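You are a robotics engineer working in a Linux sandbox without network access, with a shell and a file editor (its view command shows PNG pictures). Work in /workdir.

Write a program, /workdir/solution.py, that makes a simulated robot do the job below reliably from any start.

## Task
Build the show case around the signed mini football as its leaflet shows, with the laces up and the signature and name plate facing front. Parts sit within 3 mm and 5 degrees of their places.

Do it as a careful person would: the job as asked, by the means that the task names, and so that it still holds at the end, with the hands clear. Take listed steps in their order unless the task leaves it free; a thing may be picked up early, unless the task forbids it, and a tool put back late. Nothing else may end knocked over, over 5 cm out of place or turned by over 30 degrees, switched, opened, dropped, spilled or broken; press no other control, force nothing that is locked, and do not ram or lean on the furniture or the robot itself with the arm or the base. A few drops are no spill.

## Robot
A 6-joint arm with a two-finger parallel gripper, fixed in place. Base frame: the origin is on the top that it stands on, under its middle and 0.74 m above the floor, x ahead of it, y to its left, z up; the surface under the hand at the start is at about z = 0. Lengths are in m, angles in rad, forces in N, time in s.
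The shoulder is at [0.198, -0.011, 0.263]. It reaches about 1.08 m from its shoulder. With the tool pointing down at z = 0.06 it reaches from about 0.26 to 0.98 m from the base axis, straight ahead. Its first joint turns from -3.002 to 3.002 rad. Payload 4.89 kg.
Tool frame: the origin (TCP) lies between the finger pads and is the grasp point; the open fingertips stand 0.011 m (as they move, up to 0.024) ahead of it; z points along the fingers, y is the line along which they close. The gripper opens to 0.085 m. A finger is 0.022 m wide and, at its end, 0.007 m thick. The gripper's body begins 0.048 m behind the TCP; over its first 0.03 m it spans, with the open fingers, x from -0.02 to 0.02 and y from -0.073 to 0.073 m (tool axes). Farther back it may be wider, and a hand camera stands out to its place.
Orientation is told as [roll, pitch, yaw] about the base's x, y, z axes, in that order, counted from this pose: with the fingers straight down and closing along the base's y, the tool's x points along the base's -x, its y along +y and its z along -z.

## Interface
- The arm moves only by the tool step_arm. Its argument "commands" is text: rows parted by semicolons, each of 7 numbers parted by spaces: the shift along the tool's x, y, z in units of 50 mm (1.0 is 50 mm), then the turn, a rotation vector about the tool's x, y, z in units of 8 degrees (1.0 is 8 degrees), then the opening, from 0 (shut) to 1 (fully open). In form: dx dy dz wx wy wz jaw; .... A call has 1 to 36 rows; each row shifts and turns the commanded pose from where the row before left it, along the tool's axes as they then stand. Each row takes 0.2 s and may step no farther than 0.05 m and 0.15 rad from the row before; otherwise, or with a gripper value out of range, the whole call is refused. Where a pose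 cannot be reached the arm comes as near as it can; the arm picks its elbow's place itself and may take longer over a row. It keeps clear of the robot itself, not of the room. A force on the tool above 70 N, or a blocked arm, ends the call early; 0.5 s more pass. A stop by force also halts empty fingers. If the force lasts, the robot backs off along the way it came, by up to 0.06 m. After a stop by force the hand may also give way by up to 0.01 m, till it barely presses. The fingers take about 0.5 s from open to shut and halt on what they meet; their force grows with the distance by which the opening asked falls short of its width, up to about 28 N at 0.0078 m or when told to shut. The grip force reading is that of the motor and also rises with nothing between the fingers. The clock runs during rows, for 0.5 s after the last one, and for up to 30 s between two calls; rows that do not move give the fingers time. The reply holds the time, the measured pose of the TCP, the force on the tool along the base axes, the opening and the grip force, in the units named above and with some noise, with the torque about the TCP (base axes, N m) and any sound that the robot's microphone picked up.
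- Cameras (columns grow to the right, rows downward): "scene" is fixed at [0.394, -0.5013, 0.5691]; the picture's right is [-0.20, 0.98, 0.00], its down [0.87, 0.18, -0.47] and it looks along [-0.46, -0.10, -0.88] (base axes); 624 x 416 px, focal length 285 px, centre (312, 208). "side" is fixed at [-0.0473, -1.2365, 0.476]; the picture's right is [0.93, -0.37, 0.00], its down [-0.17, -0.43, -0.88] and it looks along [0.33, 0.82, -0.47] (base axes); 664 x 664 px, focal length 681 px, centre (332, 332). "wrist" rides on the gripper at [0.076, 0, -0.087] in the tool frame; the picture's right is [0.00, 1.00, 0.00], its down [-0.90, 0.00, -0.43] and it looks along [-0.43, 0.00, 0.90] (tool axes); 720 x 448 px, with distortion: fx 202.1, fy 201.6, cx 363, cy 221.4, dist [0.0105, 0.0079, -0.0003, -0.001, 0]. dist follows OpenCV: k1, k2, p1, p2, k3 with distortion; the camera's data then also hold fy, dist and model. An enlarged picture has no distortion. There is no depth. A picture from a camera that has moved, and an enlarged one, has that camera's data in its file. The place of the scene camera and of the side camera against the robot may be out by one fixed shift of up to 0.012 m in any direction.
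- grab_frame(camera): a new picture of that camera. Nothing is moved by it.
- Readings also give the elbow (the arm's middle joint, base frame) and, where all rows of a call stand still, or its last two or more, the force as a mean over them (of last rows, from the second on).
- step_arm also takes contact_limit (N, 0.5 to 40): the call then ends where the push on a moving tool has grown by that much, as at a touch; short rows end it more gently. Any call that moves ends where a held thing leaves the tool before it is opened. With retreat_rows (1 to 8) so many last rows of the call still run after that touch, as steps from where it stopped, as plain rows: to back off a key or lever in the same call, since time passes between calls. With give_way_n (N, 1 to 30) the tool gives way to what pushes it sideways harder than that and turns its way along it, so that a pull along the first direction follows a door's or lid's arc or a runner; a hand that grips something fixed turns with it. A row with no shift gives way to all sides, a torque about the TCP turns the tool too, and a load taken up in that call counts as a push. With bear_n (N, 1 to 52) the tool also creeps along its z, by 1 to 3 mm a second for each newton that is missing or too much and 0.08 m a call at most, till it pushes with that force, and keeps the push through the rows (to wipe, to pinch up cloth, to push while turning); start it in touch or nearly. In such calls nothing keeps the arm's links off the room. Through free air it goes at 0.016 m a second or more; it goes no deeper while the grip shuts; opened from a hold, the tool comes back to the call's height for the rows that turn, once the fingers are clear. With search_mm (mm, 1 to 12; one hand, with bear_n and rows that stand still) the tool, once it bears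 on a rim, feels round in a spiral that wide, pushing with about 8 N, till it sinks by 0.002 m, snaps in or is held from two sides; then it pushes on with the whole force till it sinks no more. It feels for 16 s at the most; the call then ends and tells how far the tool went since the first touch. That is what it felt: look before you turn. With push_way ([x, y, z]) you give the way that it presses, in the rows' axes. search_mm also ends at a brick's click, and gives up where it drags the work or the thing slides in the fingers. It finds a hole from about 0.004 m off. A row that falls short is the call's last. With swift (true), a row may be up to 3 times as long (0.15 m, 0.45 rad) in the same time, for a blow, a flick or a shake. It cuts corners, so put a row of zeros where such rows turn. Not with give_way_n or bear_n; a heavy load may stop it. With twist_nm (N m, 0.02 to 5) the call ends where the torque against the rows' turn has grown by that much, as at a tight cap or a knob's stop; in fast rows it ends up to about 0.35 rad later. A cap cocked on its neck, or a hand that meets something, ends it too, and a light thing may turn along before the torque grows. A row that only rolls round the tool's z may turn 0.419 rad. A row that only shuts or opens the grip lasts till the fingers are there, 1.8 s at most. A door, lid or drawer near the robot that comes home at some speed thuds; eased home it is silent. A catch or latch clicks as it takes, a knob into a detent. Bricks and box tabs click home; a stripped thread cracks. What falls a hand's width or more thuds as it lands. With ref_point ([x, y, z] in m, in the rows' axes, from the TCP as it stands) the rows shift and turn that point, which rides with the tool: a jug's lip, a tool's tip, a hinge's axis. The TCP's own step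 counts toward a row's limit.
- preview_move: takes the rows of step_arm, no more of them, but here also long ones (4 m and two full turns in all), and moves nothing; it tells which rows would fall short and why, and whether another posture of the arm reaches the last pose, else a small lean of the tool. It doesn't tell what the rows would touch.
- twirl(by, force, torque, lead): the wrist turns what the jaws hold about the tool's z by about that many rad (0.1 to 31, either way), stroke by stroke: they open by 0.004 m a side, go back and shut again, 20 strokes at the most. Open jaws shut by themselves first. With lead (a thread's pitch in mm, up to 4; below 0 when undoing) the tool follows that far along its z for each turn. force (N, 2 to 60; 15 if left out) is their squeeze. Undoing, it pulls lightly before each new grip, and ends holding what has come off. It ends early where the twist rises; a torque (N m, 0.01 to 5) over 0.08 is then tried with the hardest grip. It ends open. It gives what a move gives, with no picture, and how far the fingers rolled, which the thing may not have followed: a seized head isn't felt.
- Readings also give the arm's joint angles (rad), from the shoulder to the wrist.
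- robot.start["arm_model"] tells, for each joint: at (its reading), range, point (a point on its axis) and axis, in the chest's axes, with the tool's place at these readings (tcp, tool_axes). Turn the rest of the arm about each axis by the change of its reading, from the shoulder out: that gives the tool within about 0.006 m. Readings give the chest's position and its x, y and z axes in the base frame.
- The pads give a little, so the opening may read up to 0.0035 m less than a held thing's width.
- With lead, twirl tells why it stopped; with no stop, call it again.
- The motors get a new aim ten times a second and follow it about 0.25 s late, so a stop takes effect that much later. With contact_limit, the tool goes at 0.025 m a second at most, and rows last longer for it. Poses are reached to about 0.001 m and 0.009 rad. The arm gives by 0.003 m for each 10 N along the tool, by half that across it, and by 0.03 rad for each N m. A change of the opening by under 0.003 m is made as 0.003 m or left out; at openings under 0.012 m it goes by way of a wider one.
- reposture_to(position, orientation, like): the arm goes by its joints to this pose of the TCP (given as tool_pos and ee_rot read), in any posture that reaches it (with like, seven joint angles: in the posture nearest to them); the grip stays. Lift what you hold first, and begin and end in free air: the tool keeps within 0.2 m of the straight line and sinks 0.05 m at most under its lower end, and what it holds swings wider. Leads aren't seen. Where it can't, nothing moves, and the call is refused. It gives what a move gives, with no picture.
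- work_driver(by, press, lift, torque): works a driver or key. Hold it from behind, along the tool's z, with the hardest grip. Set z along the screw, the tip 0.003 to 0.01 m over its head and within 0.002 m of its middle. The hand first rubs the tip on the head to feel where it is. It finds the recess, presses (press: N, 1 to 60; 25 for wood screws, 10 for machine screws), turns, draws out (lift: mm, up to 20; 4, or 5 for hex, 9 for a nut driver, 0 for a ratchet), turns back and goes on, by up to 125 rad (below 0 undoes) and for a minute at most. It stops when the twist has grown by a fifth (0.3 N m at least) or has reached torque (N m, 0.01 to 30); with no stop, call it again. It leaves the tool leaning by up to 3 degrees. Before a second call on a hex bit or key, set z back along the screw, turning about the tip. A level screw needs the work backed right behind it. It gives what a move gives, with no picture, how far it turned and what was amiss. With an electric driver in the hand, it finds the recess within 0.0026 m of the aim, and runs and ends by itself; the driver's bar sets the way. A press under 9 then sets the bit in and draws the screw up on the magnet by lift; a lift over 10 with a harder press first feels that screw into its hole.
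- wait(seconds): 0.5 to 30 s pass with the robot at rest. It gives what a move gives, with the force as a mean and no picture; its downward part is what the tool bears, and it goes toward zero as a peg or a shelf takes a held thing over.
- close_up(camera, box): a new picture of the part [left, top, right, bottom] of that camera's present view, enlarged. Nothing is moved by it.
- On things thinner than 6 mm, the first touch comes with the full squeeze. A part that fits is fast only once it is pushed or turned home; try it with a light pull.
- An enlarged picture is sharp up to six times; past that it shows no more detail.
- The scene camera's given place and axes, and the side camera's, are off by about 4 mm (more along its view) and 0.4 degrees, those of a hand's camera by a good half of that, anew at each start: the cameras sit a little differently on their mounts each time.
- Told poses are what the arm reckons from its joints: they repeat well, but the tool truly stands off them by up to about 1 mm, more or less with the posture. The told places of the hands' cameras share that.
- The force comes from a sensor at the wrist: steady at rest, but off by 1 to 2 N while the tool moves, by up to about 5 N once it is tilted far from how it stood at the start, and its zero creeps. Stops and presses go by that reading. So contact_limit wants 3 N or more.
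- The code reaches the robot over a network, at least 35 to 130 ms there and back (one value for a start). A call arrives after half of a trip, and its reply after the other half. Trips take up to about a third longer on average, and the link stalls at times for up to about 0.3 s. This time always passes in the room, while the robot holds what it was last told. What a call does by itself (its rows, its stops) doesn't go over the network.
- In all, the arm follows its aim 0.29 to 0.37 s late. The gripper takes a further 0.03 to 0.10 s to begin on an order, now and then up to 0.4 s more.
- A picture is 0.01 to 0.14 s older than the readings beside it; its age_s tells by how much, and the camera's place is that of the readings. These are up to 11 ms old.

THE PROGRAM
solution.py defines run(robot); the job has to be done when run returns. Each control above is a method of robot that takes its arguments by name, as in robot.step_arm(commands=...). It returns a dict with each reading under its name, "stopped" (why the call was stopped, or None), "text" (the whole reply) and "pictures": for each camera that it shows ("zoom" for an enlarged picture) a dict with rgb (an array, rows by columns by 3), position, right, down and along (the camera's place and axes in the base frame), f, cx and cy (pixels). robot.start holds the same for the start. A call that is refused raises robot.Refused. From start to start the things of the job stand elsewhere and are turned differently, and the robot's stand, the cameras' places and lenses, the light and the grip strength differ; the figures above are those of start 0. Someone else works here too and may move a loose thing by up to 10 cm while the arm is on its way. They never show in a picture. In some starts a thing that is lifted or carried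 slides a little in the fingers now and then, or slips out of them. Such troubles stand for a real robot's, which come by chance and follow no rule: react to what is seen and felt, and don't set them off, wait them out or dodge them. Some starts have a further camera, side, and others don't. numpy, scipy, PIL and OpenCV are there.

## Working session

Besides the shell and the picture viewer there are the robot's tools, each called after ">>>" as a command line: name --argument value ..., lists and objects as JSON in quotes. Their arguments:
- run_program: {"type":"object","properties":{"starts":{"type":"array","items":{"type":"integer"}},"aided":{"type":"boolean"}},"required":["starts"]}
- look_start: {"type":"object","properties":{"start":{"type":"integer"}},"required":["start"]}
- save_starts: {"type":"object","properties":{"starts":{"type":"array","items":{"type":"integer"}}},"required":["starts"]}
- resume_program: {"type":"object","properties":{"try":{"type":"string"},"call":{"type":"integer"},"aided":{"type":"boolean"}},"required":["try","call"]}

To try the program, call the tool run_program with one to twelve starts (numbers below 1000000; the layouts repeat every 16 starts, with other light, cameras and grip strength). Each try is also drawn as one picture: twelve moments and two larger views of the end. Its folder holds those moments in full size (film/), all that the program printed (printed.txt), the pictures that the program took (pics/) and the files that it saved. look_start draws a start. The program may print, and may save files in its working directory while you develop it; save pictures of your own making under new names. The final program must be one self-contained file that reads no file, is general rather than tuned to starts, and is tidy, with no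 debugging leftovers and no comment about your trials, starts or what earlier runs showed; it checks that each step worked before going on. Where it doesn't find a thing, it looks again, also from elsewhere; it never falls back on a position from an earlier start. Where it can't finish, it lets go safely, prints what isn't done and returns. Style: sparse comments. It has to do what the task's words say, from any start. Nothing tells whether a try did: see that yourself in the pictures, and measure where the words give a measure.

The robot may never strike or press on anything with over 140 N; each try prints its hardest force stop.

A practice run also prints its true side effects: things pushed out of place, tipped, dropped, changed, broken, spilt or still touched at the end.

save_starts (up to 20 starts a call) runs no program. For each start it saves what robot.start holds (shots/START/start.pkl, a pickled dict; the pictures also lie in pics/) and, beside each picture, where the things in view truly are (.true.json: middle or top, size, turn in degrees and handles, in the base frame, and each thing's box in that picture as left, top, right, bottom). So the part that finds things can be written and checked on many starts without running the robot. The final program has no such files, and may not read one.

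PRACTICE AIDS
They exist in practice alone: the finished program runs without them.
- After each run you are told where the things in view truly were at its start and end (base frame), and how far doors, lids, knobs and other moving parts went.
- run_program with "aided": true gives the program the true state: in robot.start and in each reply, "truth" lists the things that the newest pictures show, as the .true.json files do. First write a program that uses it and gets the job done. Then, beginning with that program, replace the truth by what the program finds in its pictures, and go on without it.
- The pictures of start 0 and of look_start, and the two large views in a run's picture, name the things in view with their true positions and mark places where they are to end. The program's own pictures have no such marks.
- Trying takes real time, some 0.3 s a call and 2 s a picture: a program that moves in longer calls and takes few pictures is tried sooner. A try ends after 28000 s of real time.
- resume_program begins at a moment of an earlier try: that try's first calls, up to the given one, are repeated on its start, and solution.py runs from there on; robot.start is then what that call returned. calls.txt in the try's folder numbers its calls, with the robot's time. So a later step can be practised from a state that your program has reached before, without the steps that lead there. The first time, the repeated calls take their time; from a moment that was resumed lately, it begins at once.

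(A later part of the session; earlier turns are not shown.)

```bash
cd /workdir && ls && wc -l src/*.py && cat mk.sh && cat src/a_geo.py src/b_shapes.py
```

```text
data.py
dev_collect.py
dev_hook.py
dev_truth.py
dv.py
ed.py
lg
lib0.py
meas.py
meas_base.py
mk.sh
mo.py
mont.py
ov.py
pics
reach_an.py
refit.py
runs
sf.py
shots
slides.py
sm.py
solution.py
src
start0
t1.py
t2.py
t3.py
t4.py
t5.py
t_a.py
t_face.py
t_find.py
t_find2.py
t_post.py
t_s.py
tools_list.py
v4
v5_dev.py
  134 src/a_geo.py
  154 src/b_shapes.py
  169 src/c_fit.py
  163 src/d_arm.py
   95 src/e_eyes.py
   80 src/f_find.py
  393 src/g_job.py
 1188 total
#!/bin/bash
# mk.sh [extra files]: builds solution.py
cd /workdir && cat src/[a-z]_*.py "$@" > solution.py && python3 -c "import solution" && wc -l solution.py
"""Builds the football show case in the order of its leaflet.

Every part is found by its colour, then measured by fitting its edges in enlarged pictures of
the hand camera. Held parts are measured again over their places, felt in, and checked afterwards.
"""
import contextlib
import copy
import itertools
import math

import cv2
import numpy as np
from scipy.ndimage import gaussian_filter1d
from scipy.optimize import least_squares
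from scipy.spatial.transform import Rotation

MM = 1e-3
X, Y, Z = np.eye(3)


class Trouble(Exception):
    """A step did not work."""


class NoViewpoint(Trouble):
    pass


class BaseMoved(Trouble):
    pass


# ---------------------------------------------------------------- poses (4 x 4 matrices)

def pose(at=(0, 0, 0), turn=(0, 0, 0)):
    T = np.eye(4)
    T[:3, :3] = Rotation.from_rotvec(turn).as_matrix()
    T[:3, 3] = at
    return T


def flat(x, y, z, yaw=0.0):
    return pose((x, y, z), yaw * Z)


def inv(T):
    return np.linalg.inv(T)


def apply(T, points):
    return np.asarray(points) @ T[:3, :3].T + T[:3, 3]


def shifted(T, by):
    return pose(by) @ T


def turn_of(T):
    return Rotation.from_matrix(T[:3, :3]).as_rotvec()


def gap(A, B):
    """Distance and angle between two poses."""
    D = inv(A) @ B
    return np.linalg.norm(D[:3, 3]), np.linalg.norm(turn_of(D))


def yaw_of(T):
    return math.atan2(T[1, 0] - T[0, 1], T[0, 0] + T[1, 1])


def wrap(angle):
    return (angle + math.pi) % math.tau - math.pi


def unit(v):
    return v / (np.linalg.norm(v, axis=-1, keepdims=True) + 1e-12)


def dot(a, b):
    return (a * b).sum(-1)


def ramp(v, low, high):
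    return np.clip((v - low) / (high - low), 0, 1)


def signs(n):
    return np.array(list(itertools.product((-1.0, 1.0), repeat=n)))


def box(centre, half):
    """A box given in millimetres, as (pose, half sizes)."""
    return pose(np.array(centre) * MM), np.array(half) * MM


def moved(T, boxes):
    return [(T @ B, half) for B, half in boxes]


def corners(boxes):
    return np.vstack([apply(B, signs(3) * half) for B, half in boxes])


def inside(points, boxes, margin=0.0):
    hit = np.zeros(len(points), bool)
    for B, half in boxes:
        hit |= (np.abs(apply(inv(B), points)) < half + margin).all(1)
    return hit


def hidden(points, eye, boxes):
    """Which points a box hides from the eye."""
    hit = np.zeros(len(points), bool)
    for B, half in boxes:
        local = inv(B)
        p = apply(local, points)
        ray = apply(local, eye) - p + 1e-12
        a, b = (-half - p) / ray, (half - p) / ray
        enter, leave = np.minimum(a, b).max(1), np.maximum(a, b).min(1)
        hit |= (enter < leave) & (leave > 0) & (enter < 1)
    return hit


def clearance(first, second):
    """A lower bound on the distance between two sets of boxes; below zero they overlap."""
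    least = math.inf
    for (A, a), (B, b) in itertools.product(first, second):
        apart = B[:3, 3] - A[:3, 3]
        if np.linalg.norm(apart) - np.linalg.norm(a) - np.linalg.norm(b) < least:
            u, v = A[:3, :3].T, B[:3, :3].T
            axes = unit(np.vstack([u, v, np.cross(u[:, None], v).reshape(9, 3) + 1e-6 * Z]))
            least = min(least, (np.abs(axes @ apart) - np.abs(axes @ u.T) @ a - np.abs(axes @ v.T) @ b).max())
    return least


# ---------------------------------------------------------------- colours (of white-balanced pixels)

def hues(rgb):
    r, g, b = np.moveaxis(rgb + 6.0, -1, 0)
    return np.log(r / g), np.log(b / g), (r + g + b) / 3


def salmon(rgb):
    red, blue, light = hues(rgb)
    return ramp(red, .06, .12) * ramp(red, .48, .4) * ramp(blue + .5 * red, -.19, -.11) * ramp(light, 30, 45)


def wood(rgb):
    red, blue, light = hues(rgb)
    return ramp(red, .02, .08) * ramp(blue + .5 * red, -.11, -.17) * ramp(blue, -.58, -.48) * ramp(light, 30, 45)


def green(rgb):
    red, blue, light = hues(rgb)
    return ramp(red, -.42, -.6) * ramp(blue, -.2, -.35) * ramp(light, 18, 30)


def leather(rgb):
    red, blue, light = hues(rgb)
    return ramp(red - blue, .54, .66) * ramp(red, .18, .28) * ramp(blue, -.08, -.16)


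def gold(rgb):
    red, blue, light = hues(rgb)
    return ramp(blue, -.48, -.62) * ramp(red, -.02, .08) * ramp(red, .42, .32) * ramp(light, 12, 20)


def metal(rgb):
    red, blue, light = hues(rgb)
    return np.maximum(ramp(np.abs(red + .04), .2, .14) * ramp(blue, -.3, -.2), ramp(light, 40, 28))


def cyan(rgb):
    red, blue, light = hues(rgb)
    return ramp(red, -.04, -.12) * ramp(blue - red, 0, .12) * ramp(light, 25, 40)


def black(rgb):
    red, blue, light = hues(rgb)
    return ramp(light, 75, 50) * ramp(np.hypot(red, blue), .6, .4)


# ---------------------------------------------------------------- the parts

HALF_TURN = [np.eye(4), pose(turn=math.pi * Z)]
QUARTER_TURNS = [pose(turn=k * math.pi / 2 * Z) for k in range(4)]


class Shape:
    """A part made of boxes with rounded edges, less some cut-out boxes; the origin is its middle.

    `levels` are the heights of its middle and of its plainest cross-sections before it is taken,
    `grips` are (turn about z, width, height of the fingertips, depth between the pads), all in millimetres.
    `holder` is the box that it first stands in, `turns` are the turns that leave it looking the same,
    and `proof` is the share of its outline that a close look must find.
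    """

    def __init__(self, name, colour, levels, boxes, cuts=(), bulk=None, bevel=0.7, piece=3.0,
                 grips=(), holder=(), turns=HALF_TURN, proof=0.65, shiny=False):
        self.name, self.colour, self.shiny, self.bevel = name, colour, shiny, bevel * MM
        self.rest, *self.levels = np.array(levels) * MM
        self.grips, self.holder, self.turns, self.proof = grips, list(holder), turns, proof
        self.opaque, self.bulk = boxes, bulk or boxes
        self.half = np.abs(corners(self.bulk)).max(0)
        pieces = []
        for (B, half), axis, side in itertools.product([*boxes, *cuts], range(3), signs(2)):
            along, u, v = np.roll(np.eye(3), -axis, 0)
            length = 2 * half[axis] - 2 * self.bevel - 0.6 * MM
            if length < 1.2 * MM:
                continue
            n = math.ceil(length / piece / MM)
            steps = ((np.arange(n) + .5) / n - .5) * length
            points = B[:3, 3] + half * (side[0] * u + side[1] * v) + steps[:, None] * along
            around = [points + 0.1 * MM * (a * u + b * v) for a, b in signs(2)]
            solid = np.array([inside(q, boxes) & ~inside(q, cuts) for q in around])
            for k in np.flatnonzero(solid.sum(0) == 1):
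                a, b = signs(2)[solid[:, k].argmax()]
                pieces.append([points[k], along * length / n / 2, -a * u, -b * v])
        self.pieces = np.array(pieces)

    def outline(self, eye):
        """Pieces of the edges in sight: middles, half lengths, normals, and which are creases, not outline."""
        points, along, n1, n2 = np.moveaxis(self.pieces, 1, 0)
        sight = unit(eye - points)
        out = unit(np.cross(along, sight))
        out *= np.sign(dot(out, n1 + n2))[:, None]
        facing = np.sort([dot(n1, sight), dot(n2, sight)], axis=0)
        crease = facing[0] > 0.12
        normal = np.where(crease[:, None], unit(n1 + n2), out)
        keep = (facing[1] > 0) & ~hidden(points + 0.3 * MM * normal, eye, self.opaque) & (crease | (facing[0] < 0))
        return (points + self.bevel * (normal - n1 - n2))[keep], along[keep], out[keep], crease[keep]

    def flank(self, x, z):
        """Points of the front where writing would be, for x and z from -1 to 1."""
        return np.stack(np.broadcast_arrays(.85 * x, -1.0, .3 + .5 * z), -1) * self.half


class Ball(Shape):
    @staticmethod
    def radius(x):
        return 26.7 * MM * (1 - (x / (47.5 * MM)) ** 2) ** 0.77

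    def outline(self, eye):
        x = np.tile(np.linspace(-45, 45, 31) * MM, 2)
        r = self.radius(x)
        slope = (self.radius(x + 1e-5) - r) / 1e-5
        reach = (r + slope * (eye[0] - x)) / math.hypot(eye[1], eye[2])
        angle = math.atan2(eye[2], eye[1]) + np.repeat([-1, 1], 31) * np.arccos(np.clip(reach, -1, 1))
        points = np.c_[x, r * np.cos(angle), r * np.sin(angle)]
        out = unit(np.c_[-slope, np.cos(angle), np.sin(angle)])
        keep = np.abs(reach) < 1
        return points[keep], (unit(np.cross(out, eye - points)) * MM)[keep], out[keep], ~keep[keep]

    def flank(self, x, z):
        radius, angle = self.radius(22 * MM * x), np.radians(30 + 22 * z)
        return np.stack([22 * MM * x, -radius * np.cos(angle), radius * np.sin(angle)], -1)


def pane(name, half):
    rim = [b for i in (-1, 1) for b in (box((i * (half - .5), 0, 0), (.5, 1.5, 37)), box((0, 0, i * 36.5), (half, 1.5, .5)))]
    return Shape(name, cyan, (46, 83), rim, bulk=[box((0, 0, 0), (half, 1.5, 37))],
                 bevel=0.3, piece=4, grips=[(0, 3, 7, 30)], holder=[box((0, 0, -30), (half + 7, 8, 7))])


CASE_Y, POST_X, POST_Y, SLOT_Y = 9.8, 62.05, 45.05, -60.4
BOARD = Shape("board", wood, (4.5, 9), [box((0, 0, 0), (130, 115, 4.5))], piece=10)
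BASE = Shape("base", salmon, (11, 20), [box((0, 0, 0), (80.15, 72.15, 11))],
             [box((i * POST_X, CASE_Y + j * POST_Y, 4), (7.85, 7.85, 7)) for i, j in signs(2)]
             + [box((0, CASE_Y, 9), (29.15, 21.4, 2)), box((0, SLOT_Y, 7), (35.6, 2.05, 4))],
             piece=4, turns=[np.eye(4)])
CRADLE = Shape("cradle", green, (13, 18), [box((0, 0, 0), (28.4, 21, 8))], [box((0, 0, 4), (24.4, 17, 4))],
               grips=[(0, 42, -1.5, 9.5), (90, 57, -1.5, 9.5)])
BALL = Ball("football", leather, (35, 38),
            [box((0, 0, 0), half) for half in ((46, 8, 8), (33, 17, 17), (22, 26, 12), (22, 12, 26))],
            grips=[(0, 52, -12, 24)], holder=[box((0, 0, -22), (29, 22, 4))], turns=[np.eye(4)], proof=0.45)
PLATE = Shape("name plate", gold, (22, 32), [box((0, 0, 0), (35, 1.4, 13))], bevel=0.4,
              grips=[(0, 3, -2.5, 15.5)], holder=[box((0, 0, -9), (42, 8, 4))], turns=[np.eye(4)])
POST = Shape("post", metal, (53.5, 28, 50, 74, 96), [box((i * 4.8, j * 4.8, 0), (2.7, 2.7, 44.5)) for i, j in signs(2)]
             + [box((0, 0, 0), (3.5, 3.5, 44.5))], bulk=[box((0, 0, 0), (7.5, 7.5, 44.5))],
             grips=[(0, 15, 12.5, 32), (90, 15, 12.5, 32)], holder=[box((0, 0, -37.5), (14, 14, 7))],
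             turns=QUARTER_TURNS, proof=0.8, shiny=True)
SHORT_PANE, LONG_PANE = pane("short pane", 40.5), pane("long pane", 57.5)
LID = Shape("lid", black, (25, 19),
            [b for i in (-1, 1) for b in (box((i * 72.8, 0, -9.7), (1.5, 57.3, 6.3)),
                                             box((0, i * 55.8, -9.7), (74.3, 1.5, 6.3)))],
            bulk=[box((0, 0, -9.7), (74.3, 57.3, 6.3)), box((0, 0, 6), (11.5, 11.5, 10))], piece=5,
            grips=[(0, 23, -1, 17), (90, 23, -1, 17)], proof=0.5)
```

```bash
cd /workdir && cat src/c_fit.py src/d_arm.py
```

```text
# ---------------------------------------------------------------- pictures and edge fitting

class View:
    """A picture without distortion; `cover` holds the boxes that may stand in front of things."""

    def __init__(self, picture, gains=1.0, mount=np.eye(4), cover=()):
        self.rgb = (picture["rgb"] * gains).astype(np.float32)
        self.f, self.centre = picture["f"], np.array([picture["cx"], picture["cy"]])
        self.told = np.eye(4)
        axes = np.c_[picture["right"], picture["down"], picture["along"]]
        self.told[:3, :3] = Rotation.from_matrix(axes).as_matrix()
        self.told[:3, 3] = picture["position"]
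        self.frame, self.cover = self.told @ mount, list(cover)

    @property
    def eye(self):
        return self.frame[:3, 3]

    def behind(self, boxes):
        view = copy.copy(self)
        view.cover = self.cover + boxes
        return view

    def project(self, points):
        local = apply(inv(self.frame), points)
        return self.centre + self.f * local[..., :2] / np.maximum(local[..., 2:], 1e-3)

    def frames(self, points):
        uv = self.project(points)
        return ((uv > 3) & (uv < np.array(self.rgb.shape[1::-1]) - 4)).all(-1)

    def shows(self, points):
        return self.frames(points) & ~hidden(points, self.eye, self.cover)

    def sample(self, uv, image=None):
        image = self.rgb if image is None else image
        grid = uv.reshape(len(uv), -1, 2).astype(np.float32)
        return cv2.remap(image, grid, None, cv2.INTER_LINEAR).reshape(*uv.shape[:-1], *image.shape[2:])


class Edges:
    """How strongly a view shows a part's edge, at steps across each piece of its expected outline."""

    STEPS = 24

    def __init__(self, shape, T, view, reach):
        points, along, out, crease = shape.outline(apply(inv(T), view.eye))
        points, along, out = apply(T, points), along @ T[:3, :3].T, out @ T[:3, :3].T
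        keep = view.shows(points + along) & view.shows(points - along) & view.shows(points + 0.7 * MM * out)
        self.points, along, self.out, self.crease = points[keep], along[keep], out[keep], crease[keep]
        self.view, self.count = view, int(keep.sum())
        if not self.count:
            return
        uv = view.project(self.points)
        lengthwise = view.project(self.points + along) - uv
        across = (view.project(self.points + 1e-4 * self.out) - uv) / 1e-4
        way = unit(lengthwise)
        across -= way * dot(across, way)[:, None]
        pixel = 1 / np.median(np.linalg.norm(across, axis=1))
        self.step = (reach + 3 * pixel) / self.STEPS
        self.offsets = np.arange(-self.STEPS, self.STEPS + 1) * self.step
        grid = (uv[:, None, None] + self.offsets[:, None, None] * across[:, None, None]
                + np.linspace(-.9, .9, 7)[:, None] * lengthwise[:, None, None])
        colours = view.sample(grid).mean(2)
        blur = max(0.6 * pixel / self.step, 0.7)
        slope = np.linalg.norm(gaussian_filter1d(colours, blur, axis=1, order=1, mode="nearest"), axis=2)
        self.contrast = slope * max(1.5 * blur, pixel / self.step) * 2.5
        like, aside = shape.colour(colours), round(max(1.8 * pixel / self.step, 1))
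        inner, outer = (like.take(np.arange(len(self.offsets)) + k, axis=1, mode="clip") for k in (-aside, aside))
        likely = np.where(self.crease[:, None], np.maximum(inner, outer), inner * (1 - 0.4 * outer))
        trust = 0.7 + 0.2 * likely if shape.shiny else 0.2 + 0.8 * likely
        self.strength = trust * self.contrast / (self.contrast + 5 + 0.25 * colours.mean(2))
        self.pixel = pixel
        self.weight = np.clip(np.linalg.norm(lengthwise, axis=1) * pixel / MM, 0.1, 1) * (1 - 0.6 * self.crease)

    def jacobian(self, frame):
        """Outward shift of each piece for small shifts and turns in the given frame."""
        points, out = apply(inv(frame), self.points), self.out @ frame[:3, :3]
        return np.c_[out, np.cross(points, out)]

    def peaks(self, spread):
        """Offset and strength of the likeliest edge across each piece."""
        c = self.contrast
        top = (c[:, 1:-1] >= c[:, :-2]) & (c[:, 1:-1] > c[:, 2:])
        odds = self.strength[:, 1:-1] ** 2 * top * np.exp(-0.5 * (self.offsets[1:-1] / spread) ** 2)
        rows, k = np.arange(self.count), odds.argmax(1) + 1
        a, b, d = c[rows, k - 1], c[rows, k], c[rows, k + 1]
        fine = np.clip(0.5 * (a - d) / np.minimum(a - 2 * b + d, -1e-6), -.5, .5)
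        return self.offsets[k] + fine * self.step, self.strength[rows, k] * (odds.max(1) > 0)


FINE, ROUGH = (2, 1.2, 0.7, 0.6), (3, 2, 1.5, 1.3)


def nudged(T, frame, by):
    return frame @ pose(by[:3], by[3:]) @ inv(frame) @ T


def looks_at(shape, views, offset=np.eye(4)):
    """What a fit goes by: shapes, each with its offset from the fitted pose and a view of it."""
    return [(shape, offset, view) for view in views]


def sighted(looks, T, reach):
    return [e for e in (Edges(shape, T @ offset, view, reach) for shape, offset, view in looks) if e.count]


def sweep(looks, T, frame, spans, prior):
    """The best pose on a grid over the given spans of the frame's six freedoms."""
    ends = apply(inv(frame) @ T, signs(3) * looks[0][0].half)
    size = np.r_[1, 1, 1, [np.linalg.norm(np.cross(ends, axis), axis=1).max() for axis in (X, Y, Z)]]
    reach = float(np.linalg.norm(spans * size))
    seen = sighted(looks, T, reach)
    if not seen:
        return T
    jacobians = [e.jacobian(frame) for e in seen]
    lever = np.percentile(np.abs(np.vstack(jacobians)), 90, axis=0)
    counts = np.minimum(np.ceil(spans * lever / max(0.5 * MM, reach / 20)), 12).astype(int)
    grid = np.array(list(itertools.product(*(np.linspace(-s, s, 2 * n + 1) if n else [0.0]
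                                             for s, n in zip(spans, counts)))), np.float32)
    # Pieces that alone tell of a freedom count for more.
    scaled = np.vstack([J * spans * e.weight[:, None] ** 0.5 for e, J in zip(seen, jacobians)])
    spread = np.linalg.inv(scaled.T @ scaled + (2 * MM) ** 2 * np.eye(6))
    score = np.zeros(len(grid))
    for e, J in zip(seen, jacobians):
        weight = e.weight * np.minimum(dot(J * spans @ spread, J * spans) + 0.3 / len(scaled), 0.3)
        strength = gaussian_filter1d(e.strength * weight[:, None], 0.6, axis=1)
        for row, j in zip(strength, J / e.step):
            score += row[np.clip(np.rint(grid @ j).astype(int) + e.STEPS, 0, 2 * e.STEPS)]
    score *= np.exp(-0.02 * ((grid / prior) ** 2).sum(1))
    return nudged(T, frame, grid[score.argmax()].astype(float))


def robust_step(J, offsets, weights, prior, drift, scale):
    """Least squares step that plays down outliers and is drawn back to the prior."""
    step = np.zeros(J.shape[1])
    for _ in range(6):
        w = weights / (1 + ((offsets - J @ step) / scale) ** 2) ** 2 / (0.3 * MM) ** 2
        normal = J.T @ (J * w[:, None]) + np.diag(prior ** -2.0)
        step = np.linalg.solve(normal, J.T @ (w * offsets) - drift / prior ** 2)
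    return step


def fit(looks, T, prior, spans=None, frame=None, reaches=FINE):
    """Fits a part's pose to its edges. Gives the pose and the share of its outline that was found."""
    frame, prior, start = T if frame is None else frame, np.array(prior), T
    if spans is not None and looks:
        T = sweep(looks, T, frame, np.array(spans), prior)
    share = 0.0
    for reach in np.array(reaches) * MM:
        seen = sighted(looks, T, reach)
        if sum(e.count for e in seen) < 8:
            return T, 0.0
        pixel = np.mean([e.pixel for e in seen])
        offsets, strength = np.hstack([e.peaks(max(0.6 * reach, pixel)) for e in seen])
        J, weight = np.vstack([e.jacobian(frame) for e in seen]), np.hstack([e.weight for e in seen])
        drift = inv(frame) @ T @ inv(start) @ frame
        step = robust_step(J, offsets, strength * weight, prior, np.r_[drift[:3, 3], turn_of(drift)],
                           max(0.6 * reach, pixel))
        T = nudged(T, frame, step)
        found = np.abs(offsets - J @ step) < max(0.6 * reach, 0.8 * pixel)
        share = np.average(found * ramp(strength, 0.1, 0.28), weights=weight * np.hstack([1.01 - e.crease for e in seen]))
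    return T, float(share)


def best_of(fits):
    return max(fits, key=lambda result: result[1])


# ---------------------------------------------------------------- the arm

DOWN = np.diag([-1.0, 1.0, -1.0, 1.0])
SHOULDER = np.array([0.06, 0.0, 0.263])
FULL_OPENING = 0.085
TRAVEL_Z = 0.21
STAND = [box((-100, 0, 84), (255, 215, 19))]


def fingertip(width):
    """How far the fingertips stand ahead of the TCP."""
    return math.sqrt(0.0575 ** 2 - (width / 2 - 0.0057) ** 2) - 0.033


def fingers(width):
    tip, inner = fingertip(width) / MM, width / 2 / MM
    steps = ((0, 6, 11, 9), (6, 14, 11, 14), (14, 26, 12, 21), (26, 45, 14, 32), (45, 72, 20, 45))
    return [box((0, side * (inner + thick / 2), tip - (low + high) / 2), (broad, thick / 2, (high - low) / 2))
            for side in (-1, 1) for low, high, broad, thick in steps]


PALM = [box((0, 0, -63), (20, 73, 15))]
WRIST = [box((0, 0, -140), (45, 60, 62)), box((78, 0, -98), (26, 26, 26))]


def joints(T):
    """The first and the last joint's angles at a tool pose, and how far the arm is from folding up."""
    wrist = T[:3, 3] - 0.2421 * T[:3, 2] - SHOULDER
    radius = math.hypot(wrist[0], wrist[1])
    pan = math.atan2(wrist[1], wrist[0]) - math.asin(min(1, 0.1333 / radius))
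    ahead = np.array([math.cos(pan), math.sin(pan), 0])
    link = unit(np.cross(np.cross(Z, ahead), T[:3, 2]))
    roll = math.atan2(T[:3, 2] @ np.cross(link, T[:3, 0]), link @ T[:3, 0])
    wrist = wrist + 0.0997 * link
    return pan, roll, min(math.hypot(wrist @ ahead, wrist[2]) - 0.155, radius - 0.2)


def within_limits(T):
    pan, roll, room = joints(T)
    return abs(roll) < 3.0 and room > 0


def swing(A, B):
    """The turn about the vertical from one tool pose to another that keeps the last joint in its range."""
    (pan_a, roll_a, _), (pan_b, roll_b, _) = joints(A), joints(B)
    return wrap(pan_b - pan_a) - (roll_b - roll_a)


def line(A, B, step, turn):
    """Poses from A to B, at most a step and a turn apart."""
    about = swing(A, B)
    rest = turn_of(inv(A) @ pose(turn=-about * Z) @ B)
    way = B[:3, 3] - A[:3, 3]
    n = max(1, math.ceil(max(np.linalg.norm(way) / step, (abs(about) + np.linalg.norm(rest)) / turn)))
    poses = []
    for s in np.arange(1, n + 1) / n:
        T = pose(turn=s * about * Z) @ A @ pose(turn=s * rest)
        T[:3, 3] = A[:3, 3] + s * way
        poses.append(T)
    return poses


def route(A, B):
    """Waypoints from A to B over everything on the table; the hand turns and climbs only well away from the robot."""
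    ends, height = [], max(TRAVEL_Z, A[2, 3], B[2, 3])
    for T in (A, B):
        up = shifted(T, max(0.0, TRAVEL_Z - T[2, 3]) * Z)
        out = (up[:3, 3] - SHOULDER) * (1, 1, 0)
        away = shifted(up, max(0.0, 0.36 - np.linalg.norm(out)) * unit(out))
        away[0, 3] = max(away[0, 3], 0.12)
        ends.append([up, away, shifted(away, (height - away[2, 3]) * Z)])
    if gap(A, B)[1] < 0.05 and gap(A, B)[0] < 0.15:
        return [shifted(T, (height - T[2, 3]) * Z) for T in (A, B)] + [B]
    return [*ends[0], *ends[1][::-1], B]


class Arm:
    def __init__(self, robot):
        self.robot, self.jaw = robot, 1.0
        self.dice = np.random.default_rng(0)
        self.read(robot.start)

    def read(self, reply):
        self.pose = pose(reply["tool_pos"], Rotation.from_euler("xyz", reply["ee_rot"]).as_rotvec()) @ DOWN
        self.force, self.width = np.array(reply["ft_force"]), reply["grip_width"]

    def rows(self, waypoints, step, turn):
        rows, here = [], self.pose
        for goal in waypoints:
            if max(gap(here, goal)) > 1e-5:
                for T in line(here, goal, step, turn):
                    move = inv(here) @ T
                    rows.append([*move[:3, 3] / 0.05, *turn_of(move) / math.radians(8), self.jaw])
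                    here = T
        return rows

    @staticmethod
    def text(rows):
        return "; ".join(" ".join(f"{v:.5f}" for v in row) for row in rows)

    def can_follow(self, waypoints):
        rows = self.rows(waypoints, 0.5, 0.8)
        try:
            return not rows or "every row is in reach" in self.robot.preview_move(commands=self.text(rows))["text"]
        except self.robot.Refused:
            return False

    def follow(self, waypoints, step=0.04, rest=1, **limits):
        """Moves through the waypoints and gives the reason if the arm was stopped."""
        rows = self.rows(waypoints, step, 0.14) + [[0] * 6 + [self.jaw]] * rest
        for k in range(0, len(rows), 36):
            reply = self.robot.step_arm(commands=self.text(rows[k:k + 36]), **limits)
            self.read(reply)
            if reply["stopped"]:
                return reply["stopped"]
        return None

    def go(self, *waypoints, step=0.04):
        stopped = self.follow(waypoints, step, rest=2)
        if stopped or gap(self.pose, waypoints[-1])[0] > 6 * MM:
            raise Trouble(f"the arm did not get there ({stopped or 'out of reach'})")

    def travel(self, goal):
        self.go(*route(self.pose, goal))

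    def grip(self, width):
        self.jaw = float(np.clip(width / FULL_OPENING, 0, 1))
        self.follow([], rest=3)

    def settle(self, goal, points, tolerance):
        """Comes to the goal again and again until the given tool points are right, seen from above.

        The motors take no change under about a millimetre, so each approach ends a little differently.
        Tells whether the hand stayed free.
        """
        wanted, unloaded, turns, shifts = apply(goal, points), self.force, 0, 0
        for attempt in range(24):
            off = (apply(self.pose, points) - wanted) * (1, 1, 0)
            tilt = turn_of(goal @ inv(self.pose))
            slack = 1 + attempt / 16
            if np.linalg.norm(off, axis=1).max() < tolerance * slack and np.linalg.norm(tilt) < 6e-3:
                break
            aim, kick = self.pose.copy(), np.zeros(3)
            if np.linalg.norm(tilt) > 16 * tolerance * slack:
                turns, shifts = turns + 1, 0
                aim[:3, :3] = pose(turn=tilt / min(turns, 2))[:3, :3] @ aim[:3, :3]
                kick = 0.02 * unit(self.dice.normal(size=3))
            shifts += 1
            aim = shifted(aim, (wanted - apply(aim, points)).mean(0) / min(shifts, 2))
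            away = 2.5 * MM * unit(self.dice.normal(size=3) * (1, 1, 0)) + 1.5 * MM * Z
            if self.follow([shifted(aim @ pose(turn=kick), away), aim]) or np.linalg.norm(self.force - unloaded) > 2.5:
                return False
        return True

    def feel_down(self, distance, limit):
        """Goes down in short steps; tells whether something bore the hand up before the distance was done."""
        unloaded, steps = self.force[2], max(1, math.ceil(distance / (1.3 * MM)))
        for _ in range(steps):
            if self.follow([shifted(self.pose, -distance / steps * Z)], rest=0) or self.force[2] - unloaded > limit:
                return True
        return False
```

```bash
cd /workdir && cat src/e_eyes.py src/f_find.py
```

```text
# ---------------------------------------------------------------- the hand camera

VIEW_Z = 0.39


class Camera:
    def __init__(self, robot, arm):
        self.robot, self.arm = robot, arm
        picture = robot.start["pictures"]["wrist"]
        self.size = np.array(picture["rgb"].shape[1::-1])
        self.focal = np.array([picture["f"], picture.get("fy", picture["f"])])
        self.centre = np.array([picture["cx"], picture["cy"]])
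        self.distortion = picture.get("dist", [0, 0])[:2]
        self.on_tool = inv(arm.pose) @ View(picture).told
        self.mount, self.gains = np.eye(4), np.ones(3)

    def pixels(self, T, points):
        local = apply(inv(T @ self.on_tool), points)
        ray = local[:, :2] / np.maximum(local[:, 2:], 0.02)
        square = np.minimum(dot(ray, ray), 5)[:, None]
        return self.centre + self.focal * ray * (1 + self.distortion[0] * square + self.distortion[1] * square ** 2)

    def would_show(self, T, points):
        uv = self.pixels(T, points)
        blocked = hidden(points, (T @ self.on_tool)[:3, 3], moved(T, fingers(self.arm.width) + PALM) + STAND)
        return ((uv > 4) & (uv < self.size - 4)).all(1) & ~blocked

    def shoot(self, points):
        """An enlarged picture of the given points."""
        uv = self.pixels(self.arm.pose, points)
        low, high = np.clip(uv.min(0) - 4, 0, self.size), np.clip(uv.max(0) + 4, 0, self.size)
        half = self.size / 2 * np.clip(((high - low) / self.size).max(), 1 / 6, 1)
        middle = np.clip((low + high) / 2, half, self.size - half)
        reply = self.robot.close_up(camera="wrist", box=[int(v) for v in (*middle - half, *middle + half)])
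        hand = moved(self.arm.pose, fingers(self.arm.width + 3 * MM) + PALM)
        return View(reply["pictures"]["zoom"], self.gains, self.mount, hand + STAND)

    def look_from(self, eye, points, facing=None):
        """Takes the camera to about the given place, turned as little as may be, and shoots the points."""
        options = []
        outward = unit((eye - SHOULDER) * (1, 1, 0))
        for turn, out in itertools.product(np.radians(np.arange(0, 360, 15)), (0, 0.04, 0.08, 0.14, 0.2)):
            T = pose(turn=(yaw_of(self.arm.pose @ DOWN) + turn) * Z) @ DOWN
            T = shifted(T, eye + out * outward - (T @ self.on_tool)[:3, 3])
            if within_limits(T):
                turned = abs(swing(self.arm.pose, T)) if facing is None else 4 * abs(wrap(yaw_of(T @ DOWN) - facing))
                options.append((turned + 30 * out - 40 * self.would_show(T, points).mean(), T))
        for _, T in sorted(options, key=lambda option: option[0])[:20]:
            waypoints = route(self.arm.pose, T)
            if self.arm.can_follow(waypoints):
                self.arm.go(*waypoints)
                return self.shoot(points)
        raise NoViewpoint("no place to look from")

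    def scan(self, middles, half):
        """Views down on squares of the table, as far as they can be had."""
        views = []
        for middle in middles:
            grid = np.array(list(itertools.product((-half, 0, half), (-half, 0, half), (0, 0.06))))
            with contextlib.suppress(NoViewpoint):
                views.append(self.look_from(np.r_[middle[:2], max(VIEW_Z, 1.9 * half)], np.r_[middle[:2], 0] + grid))
        if not views:
            raise NoViewpoint("no place to look from")
        return views

    def balance(self, views):
        """Sets the colour gains so that the table, the commonest dull colour, is a middle grey."""
        colours = np.vstack([cv2.blur(view.rgb, (5, 5))[::4, ::4].reshape(-1, 3) for view in views])
        red, blue, light = hues(colours)
        tint, centre = np.c_[red, blue], np.zeros(2)
        for width in (0.3, 0.2, 0.12, 0.08):
            near = (np.linalg.norm(tint - centre, axis=1) < width) & (light > np.percentile(light, 35))
            if near.sum() < 50:
                return
            centre = np.median(tint[near], axis=0)
        change = 125 / np.median(colours[near], axis=0)
        self.gains = self.gains * change
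        for view in views:
            view.rgb *= change

    def calibrate(self, T, poses, views):
        """Finds how the camera really sits from poses of one level thing; gives that thing's true pose."""
        noise = np.r_[[0.3 * MM] * 3, 0.0015, 0.0015, 0.0005]
        prior = np.r_[[3 * MM] * 3, [0.003] * 3, 1, 1, 1e-5, 0.002, 0.002, 1]

        def misfit(p):
            mount, thing = pose(p[:3], p[3:6]), T @ pose(p[6:9], p[9:])
            errors = [inv(thing) @ view.told @ mount @ inv(view.frame) @ P for P, view in zip(poses, views)]
            return np.hstack([np.r_[E[:3, 3], turn_of(E)] / noise for E in errors] + [p / prior])

        p = least_squares(misfit, np.zeros(12), loss="soft_l1", f_scale=2, x_scale=MM).x
        self.mount = pose(p[:3], p[3:6])
        return T @ pose(p[6:9], p[9:])


# ---------------------------------------------------------------- finding parts

def overhead(view, points):
    """How well a view looks down on the points."""
    sharp = (view.f / view.eye[2]) ** 2 * unit(view.eye - points)[:, 2] ** 8
    return sharp * (view.frames(points) & ~hidden(points, view.eye, STAND))


def plan_view(shape, views, xs, ys):
    """How well the colour at each place of a grid suits the part, over its levels and all views."""
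    total, weights = 0.0, 1e-9
    for view in views:
        like = shape.colour(cv2.GaussianBlur(view.rgb, (0, 0), 0.7)).astype(np.float32)
        for level in shape.levels:
            points = np.stack(np.meshgrid(xs, ys, [level]), -1).reshape(-1, 3)
            weight = overhead(view, points).reshape(len(ys), -1)
            total = total + weight * view.sample(view.project(points).reshape(len(ys), -1, 2), like)
            weights = weights + weight
    return (total / weights).astype(np.float32)


def candidates(shape, views, low, high, count):
    """Poses within the area where the part's colour fills its outline, seen from above, and stops there."""
    cell = float(np.clip(shape.half[:2].min() / 12, 1.5 * MM, 5 * MM))
    xs, ys = (np.arange(a, b, cell) for a, b in zip(low, high))
    plan = plan_view(shape, views, xs, ys)
    band, size = max(3 * cell, 5 * MM), np.linalg.norm(shape.half[:2])
    steps = np.arange(-math.ceil((size + 3 * band) / cell), math.ceil((size + 3 * band) / cell) + 1) * cell
    patch = np.stack(np.meshgrid(steps, steps, [0.0]), -1).reshape(-1, 3)
    columns = [(B, half + Z) for B, half in shape.opaque]

    def contrast(within, without):
        return cv2.filter2D(plan, -1, (within / within.sum() - without / without.sum()).reshape(len(steps), -1))

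    period = math.tau / max(2, len(shape.turns))
    best, yaws = np.zeros_like(plan), np.zeros_like(plan)
    for yaw in np.linspace(0, period, math.ceil(period * size / cell / 1.5), endpoint=False):
        local = apply(pose(turn=-yaw * Z), patch)
        score = contrast(inside(local, columns), inside(local, columns, band + cell) & ~inside(local, columns, cell))
        if shape.half[0] > 10 * shape.half[1]:
            strip = np.abs(local[:, 1]) < shape.half[1]
            for beyond in (local[:, 0] - shape.half[0], -local[:, 0] - shape.half[0]):
                end = contrast(*(strip & (np.abs(beyond + side * 1.5 * band) < 1.3 * band) for side in (1, -1)))
                score = np.minimum(score, 0.3 * score + end)
        yaws[score > best] = yaw
        best = np.maximum(best, score)

    found = []
    for _ in range(count):
        _, score, _, (i, j) = cv2.minMaxLoc(best)
        T = flat(xs[i], ys[j], shape.rest, yaws[j, i])
        if score > 0.15:
            found.append((score, T))
        taken = apply(T, np.c_[signs(2), np.zeros(4)] * np.maximum(shape.half, 15 * MM))[[0, 1, 3, 2], :2]
        cv2.fillConvexPoly(best, np.rint((taken - low) / cell).astype(np.int32), 0)
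    return found


def search(shape, views, low, high, count, best=3):
    """The likeliest poses of a part, checked against its edges in the best few views, the best first."""
    found = []
    for score, T in candidates(shape, views, low, high, count):
        ranked = sorted(views, key=lambda v: -overhead(v, apply(T, signs(3) * shape.half)).sum())
        turns = {BASE: (0, math.pi), POST: (-0.5, 0, 0.5)}.get(shape, [0])
        P, share = best_of(fit(looks_at(shape, ranked[:best]), T @ pose(turn=turn * Z), [.006, .006, .001, .02, .003, .3],
                               [.005, .005, 0, 0, 0, min(.3, .004 / shape.half[0])], reaches=ROUGH) for turn in turns)
        found.append((share * score, flat(*P[:2, 3], shape.rest, yaw_of(P))))
    return sorted(found, key=lambda item: -item[0])


def writing(shape, T, views):
    """How much fine pattern the part's front shows; None where no view sees that side."""
    for view in views:
        if apply(inv(T), view.eye)[1] < -0.08:
            patch = apply(T, shape.flank(*np.meshgrid(np.linspace(-1, 1, 120), np.linspace(-1, 1, 40))))
            shade = np.log(cv2.GaussianBlur(view.sample(view.project(patch))[..., 1], (0, 0), 0.7) + 10)
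            return np.abs(shade - cv2.blur(shade, (15, 15))).mean()
    return None
```

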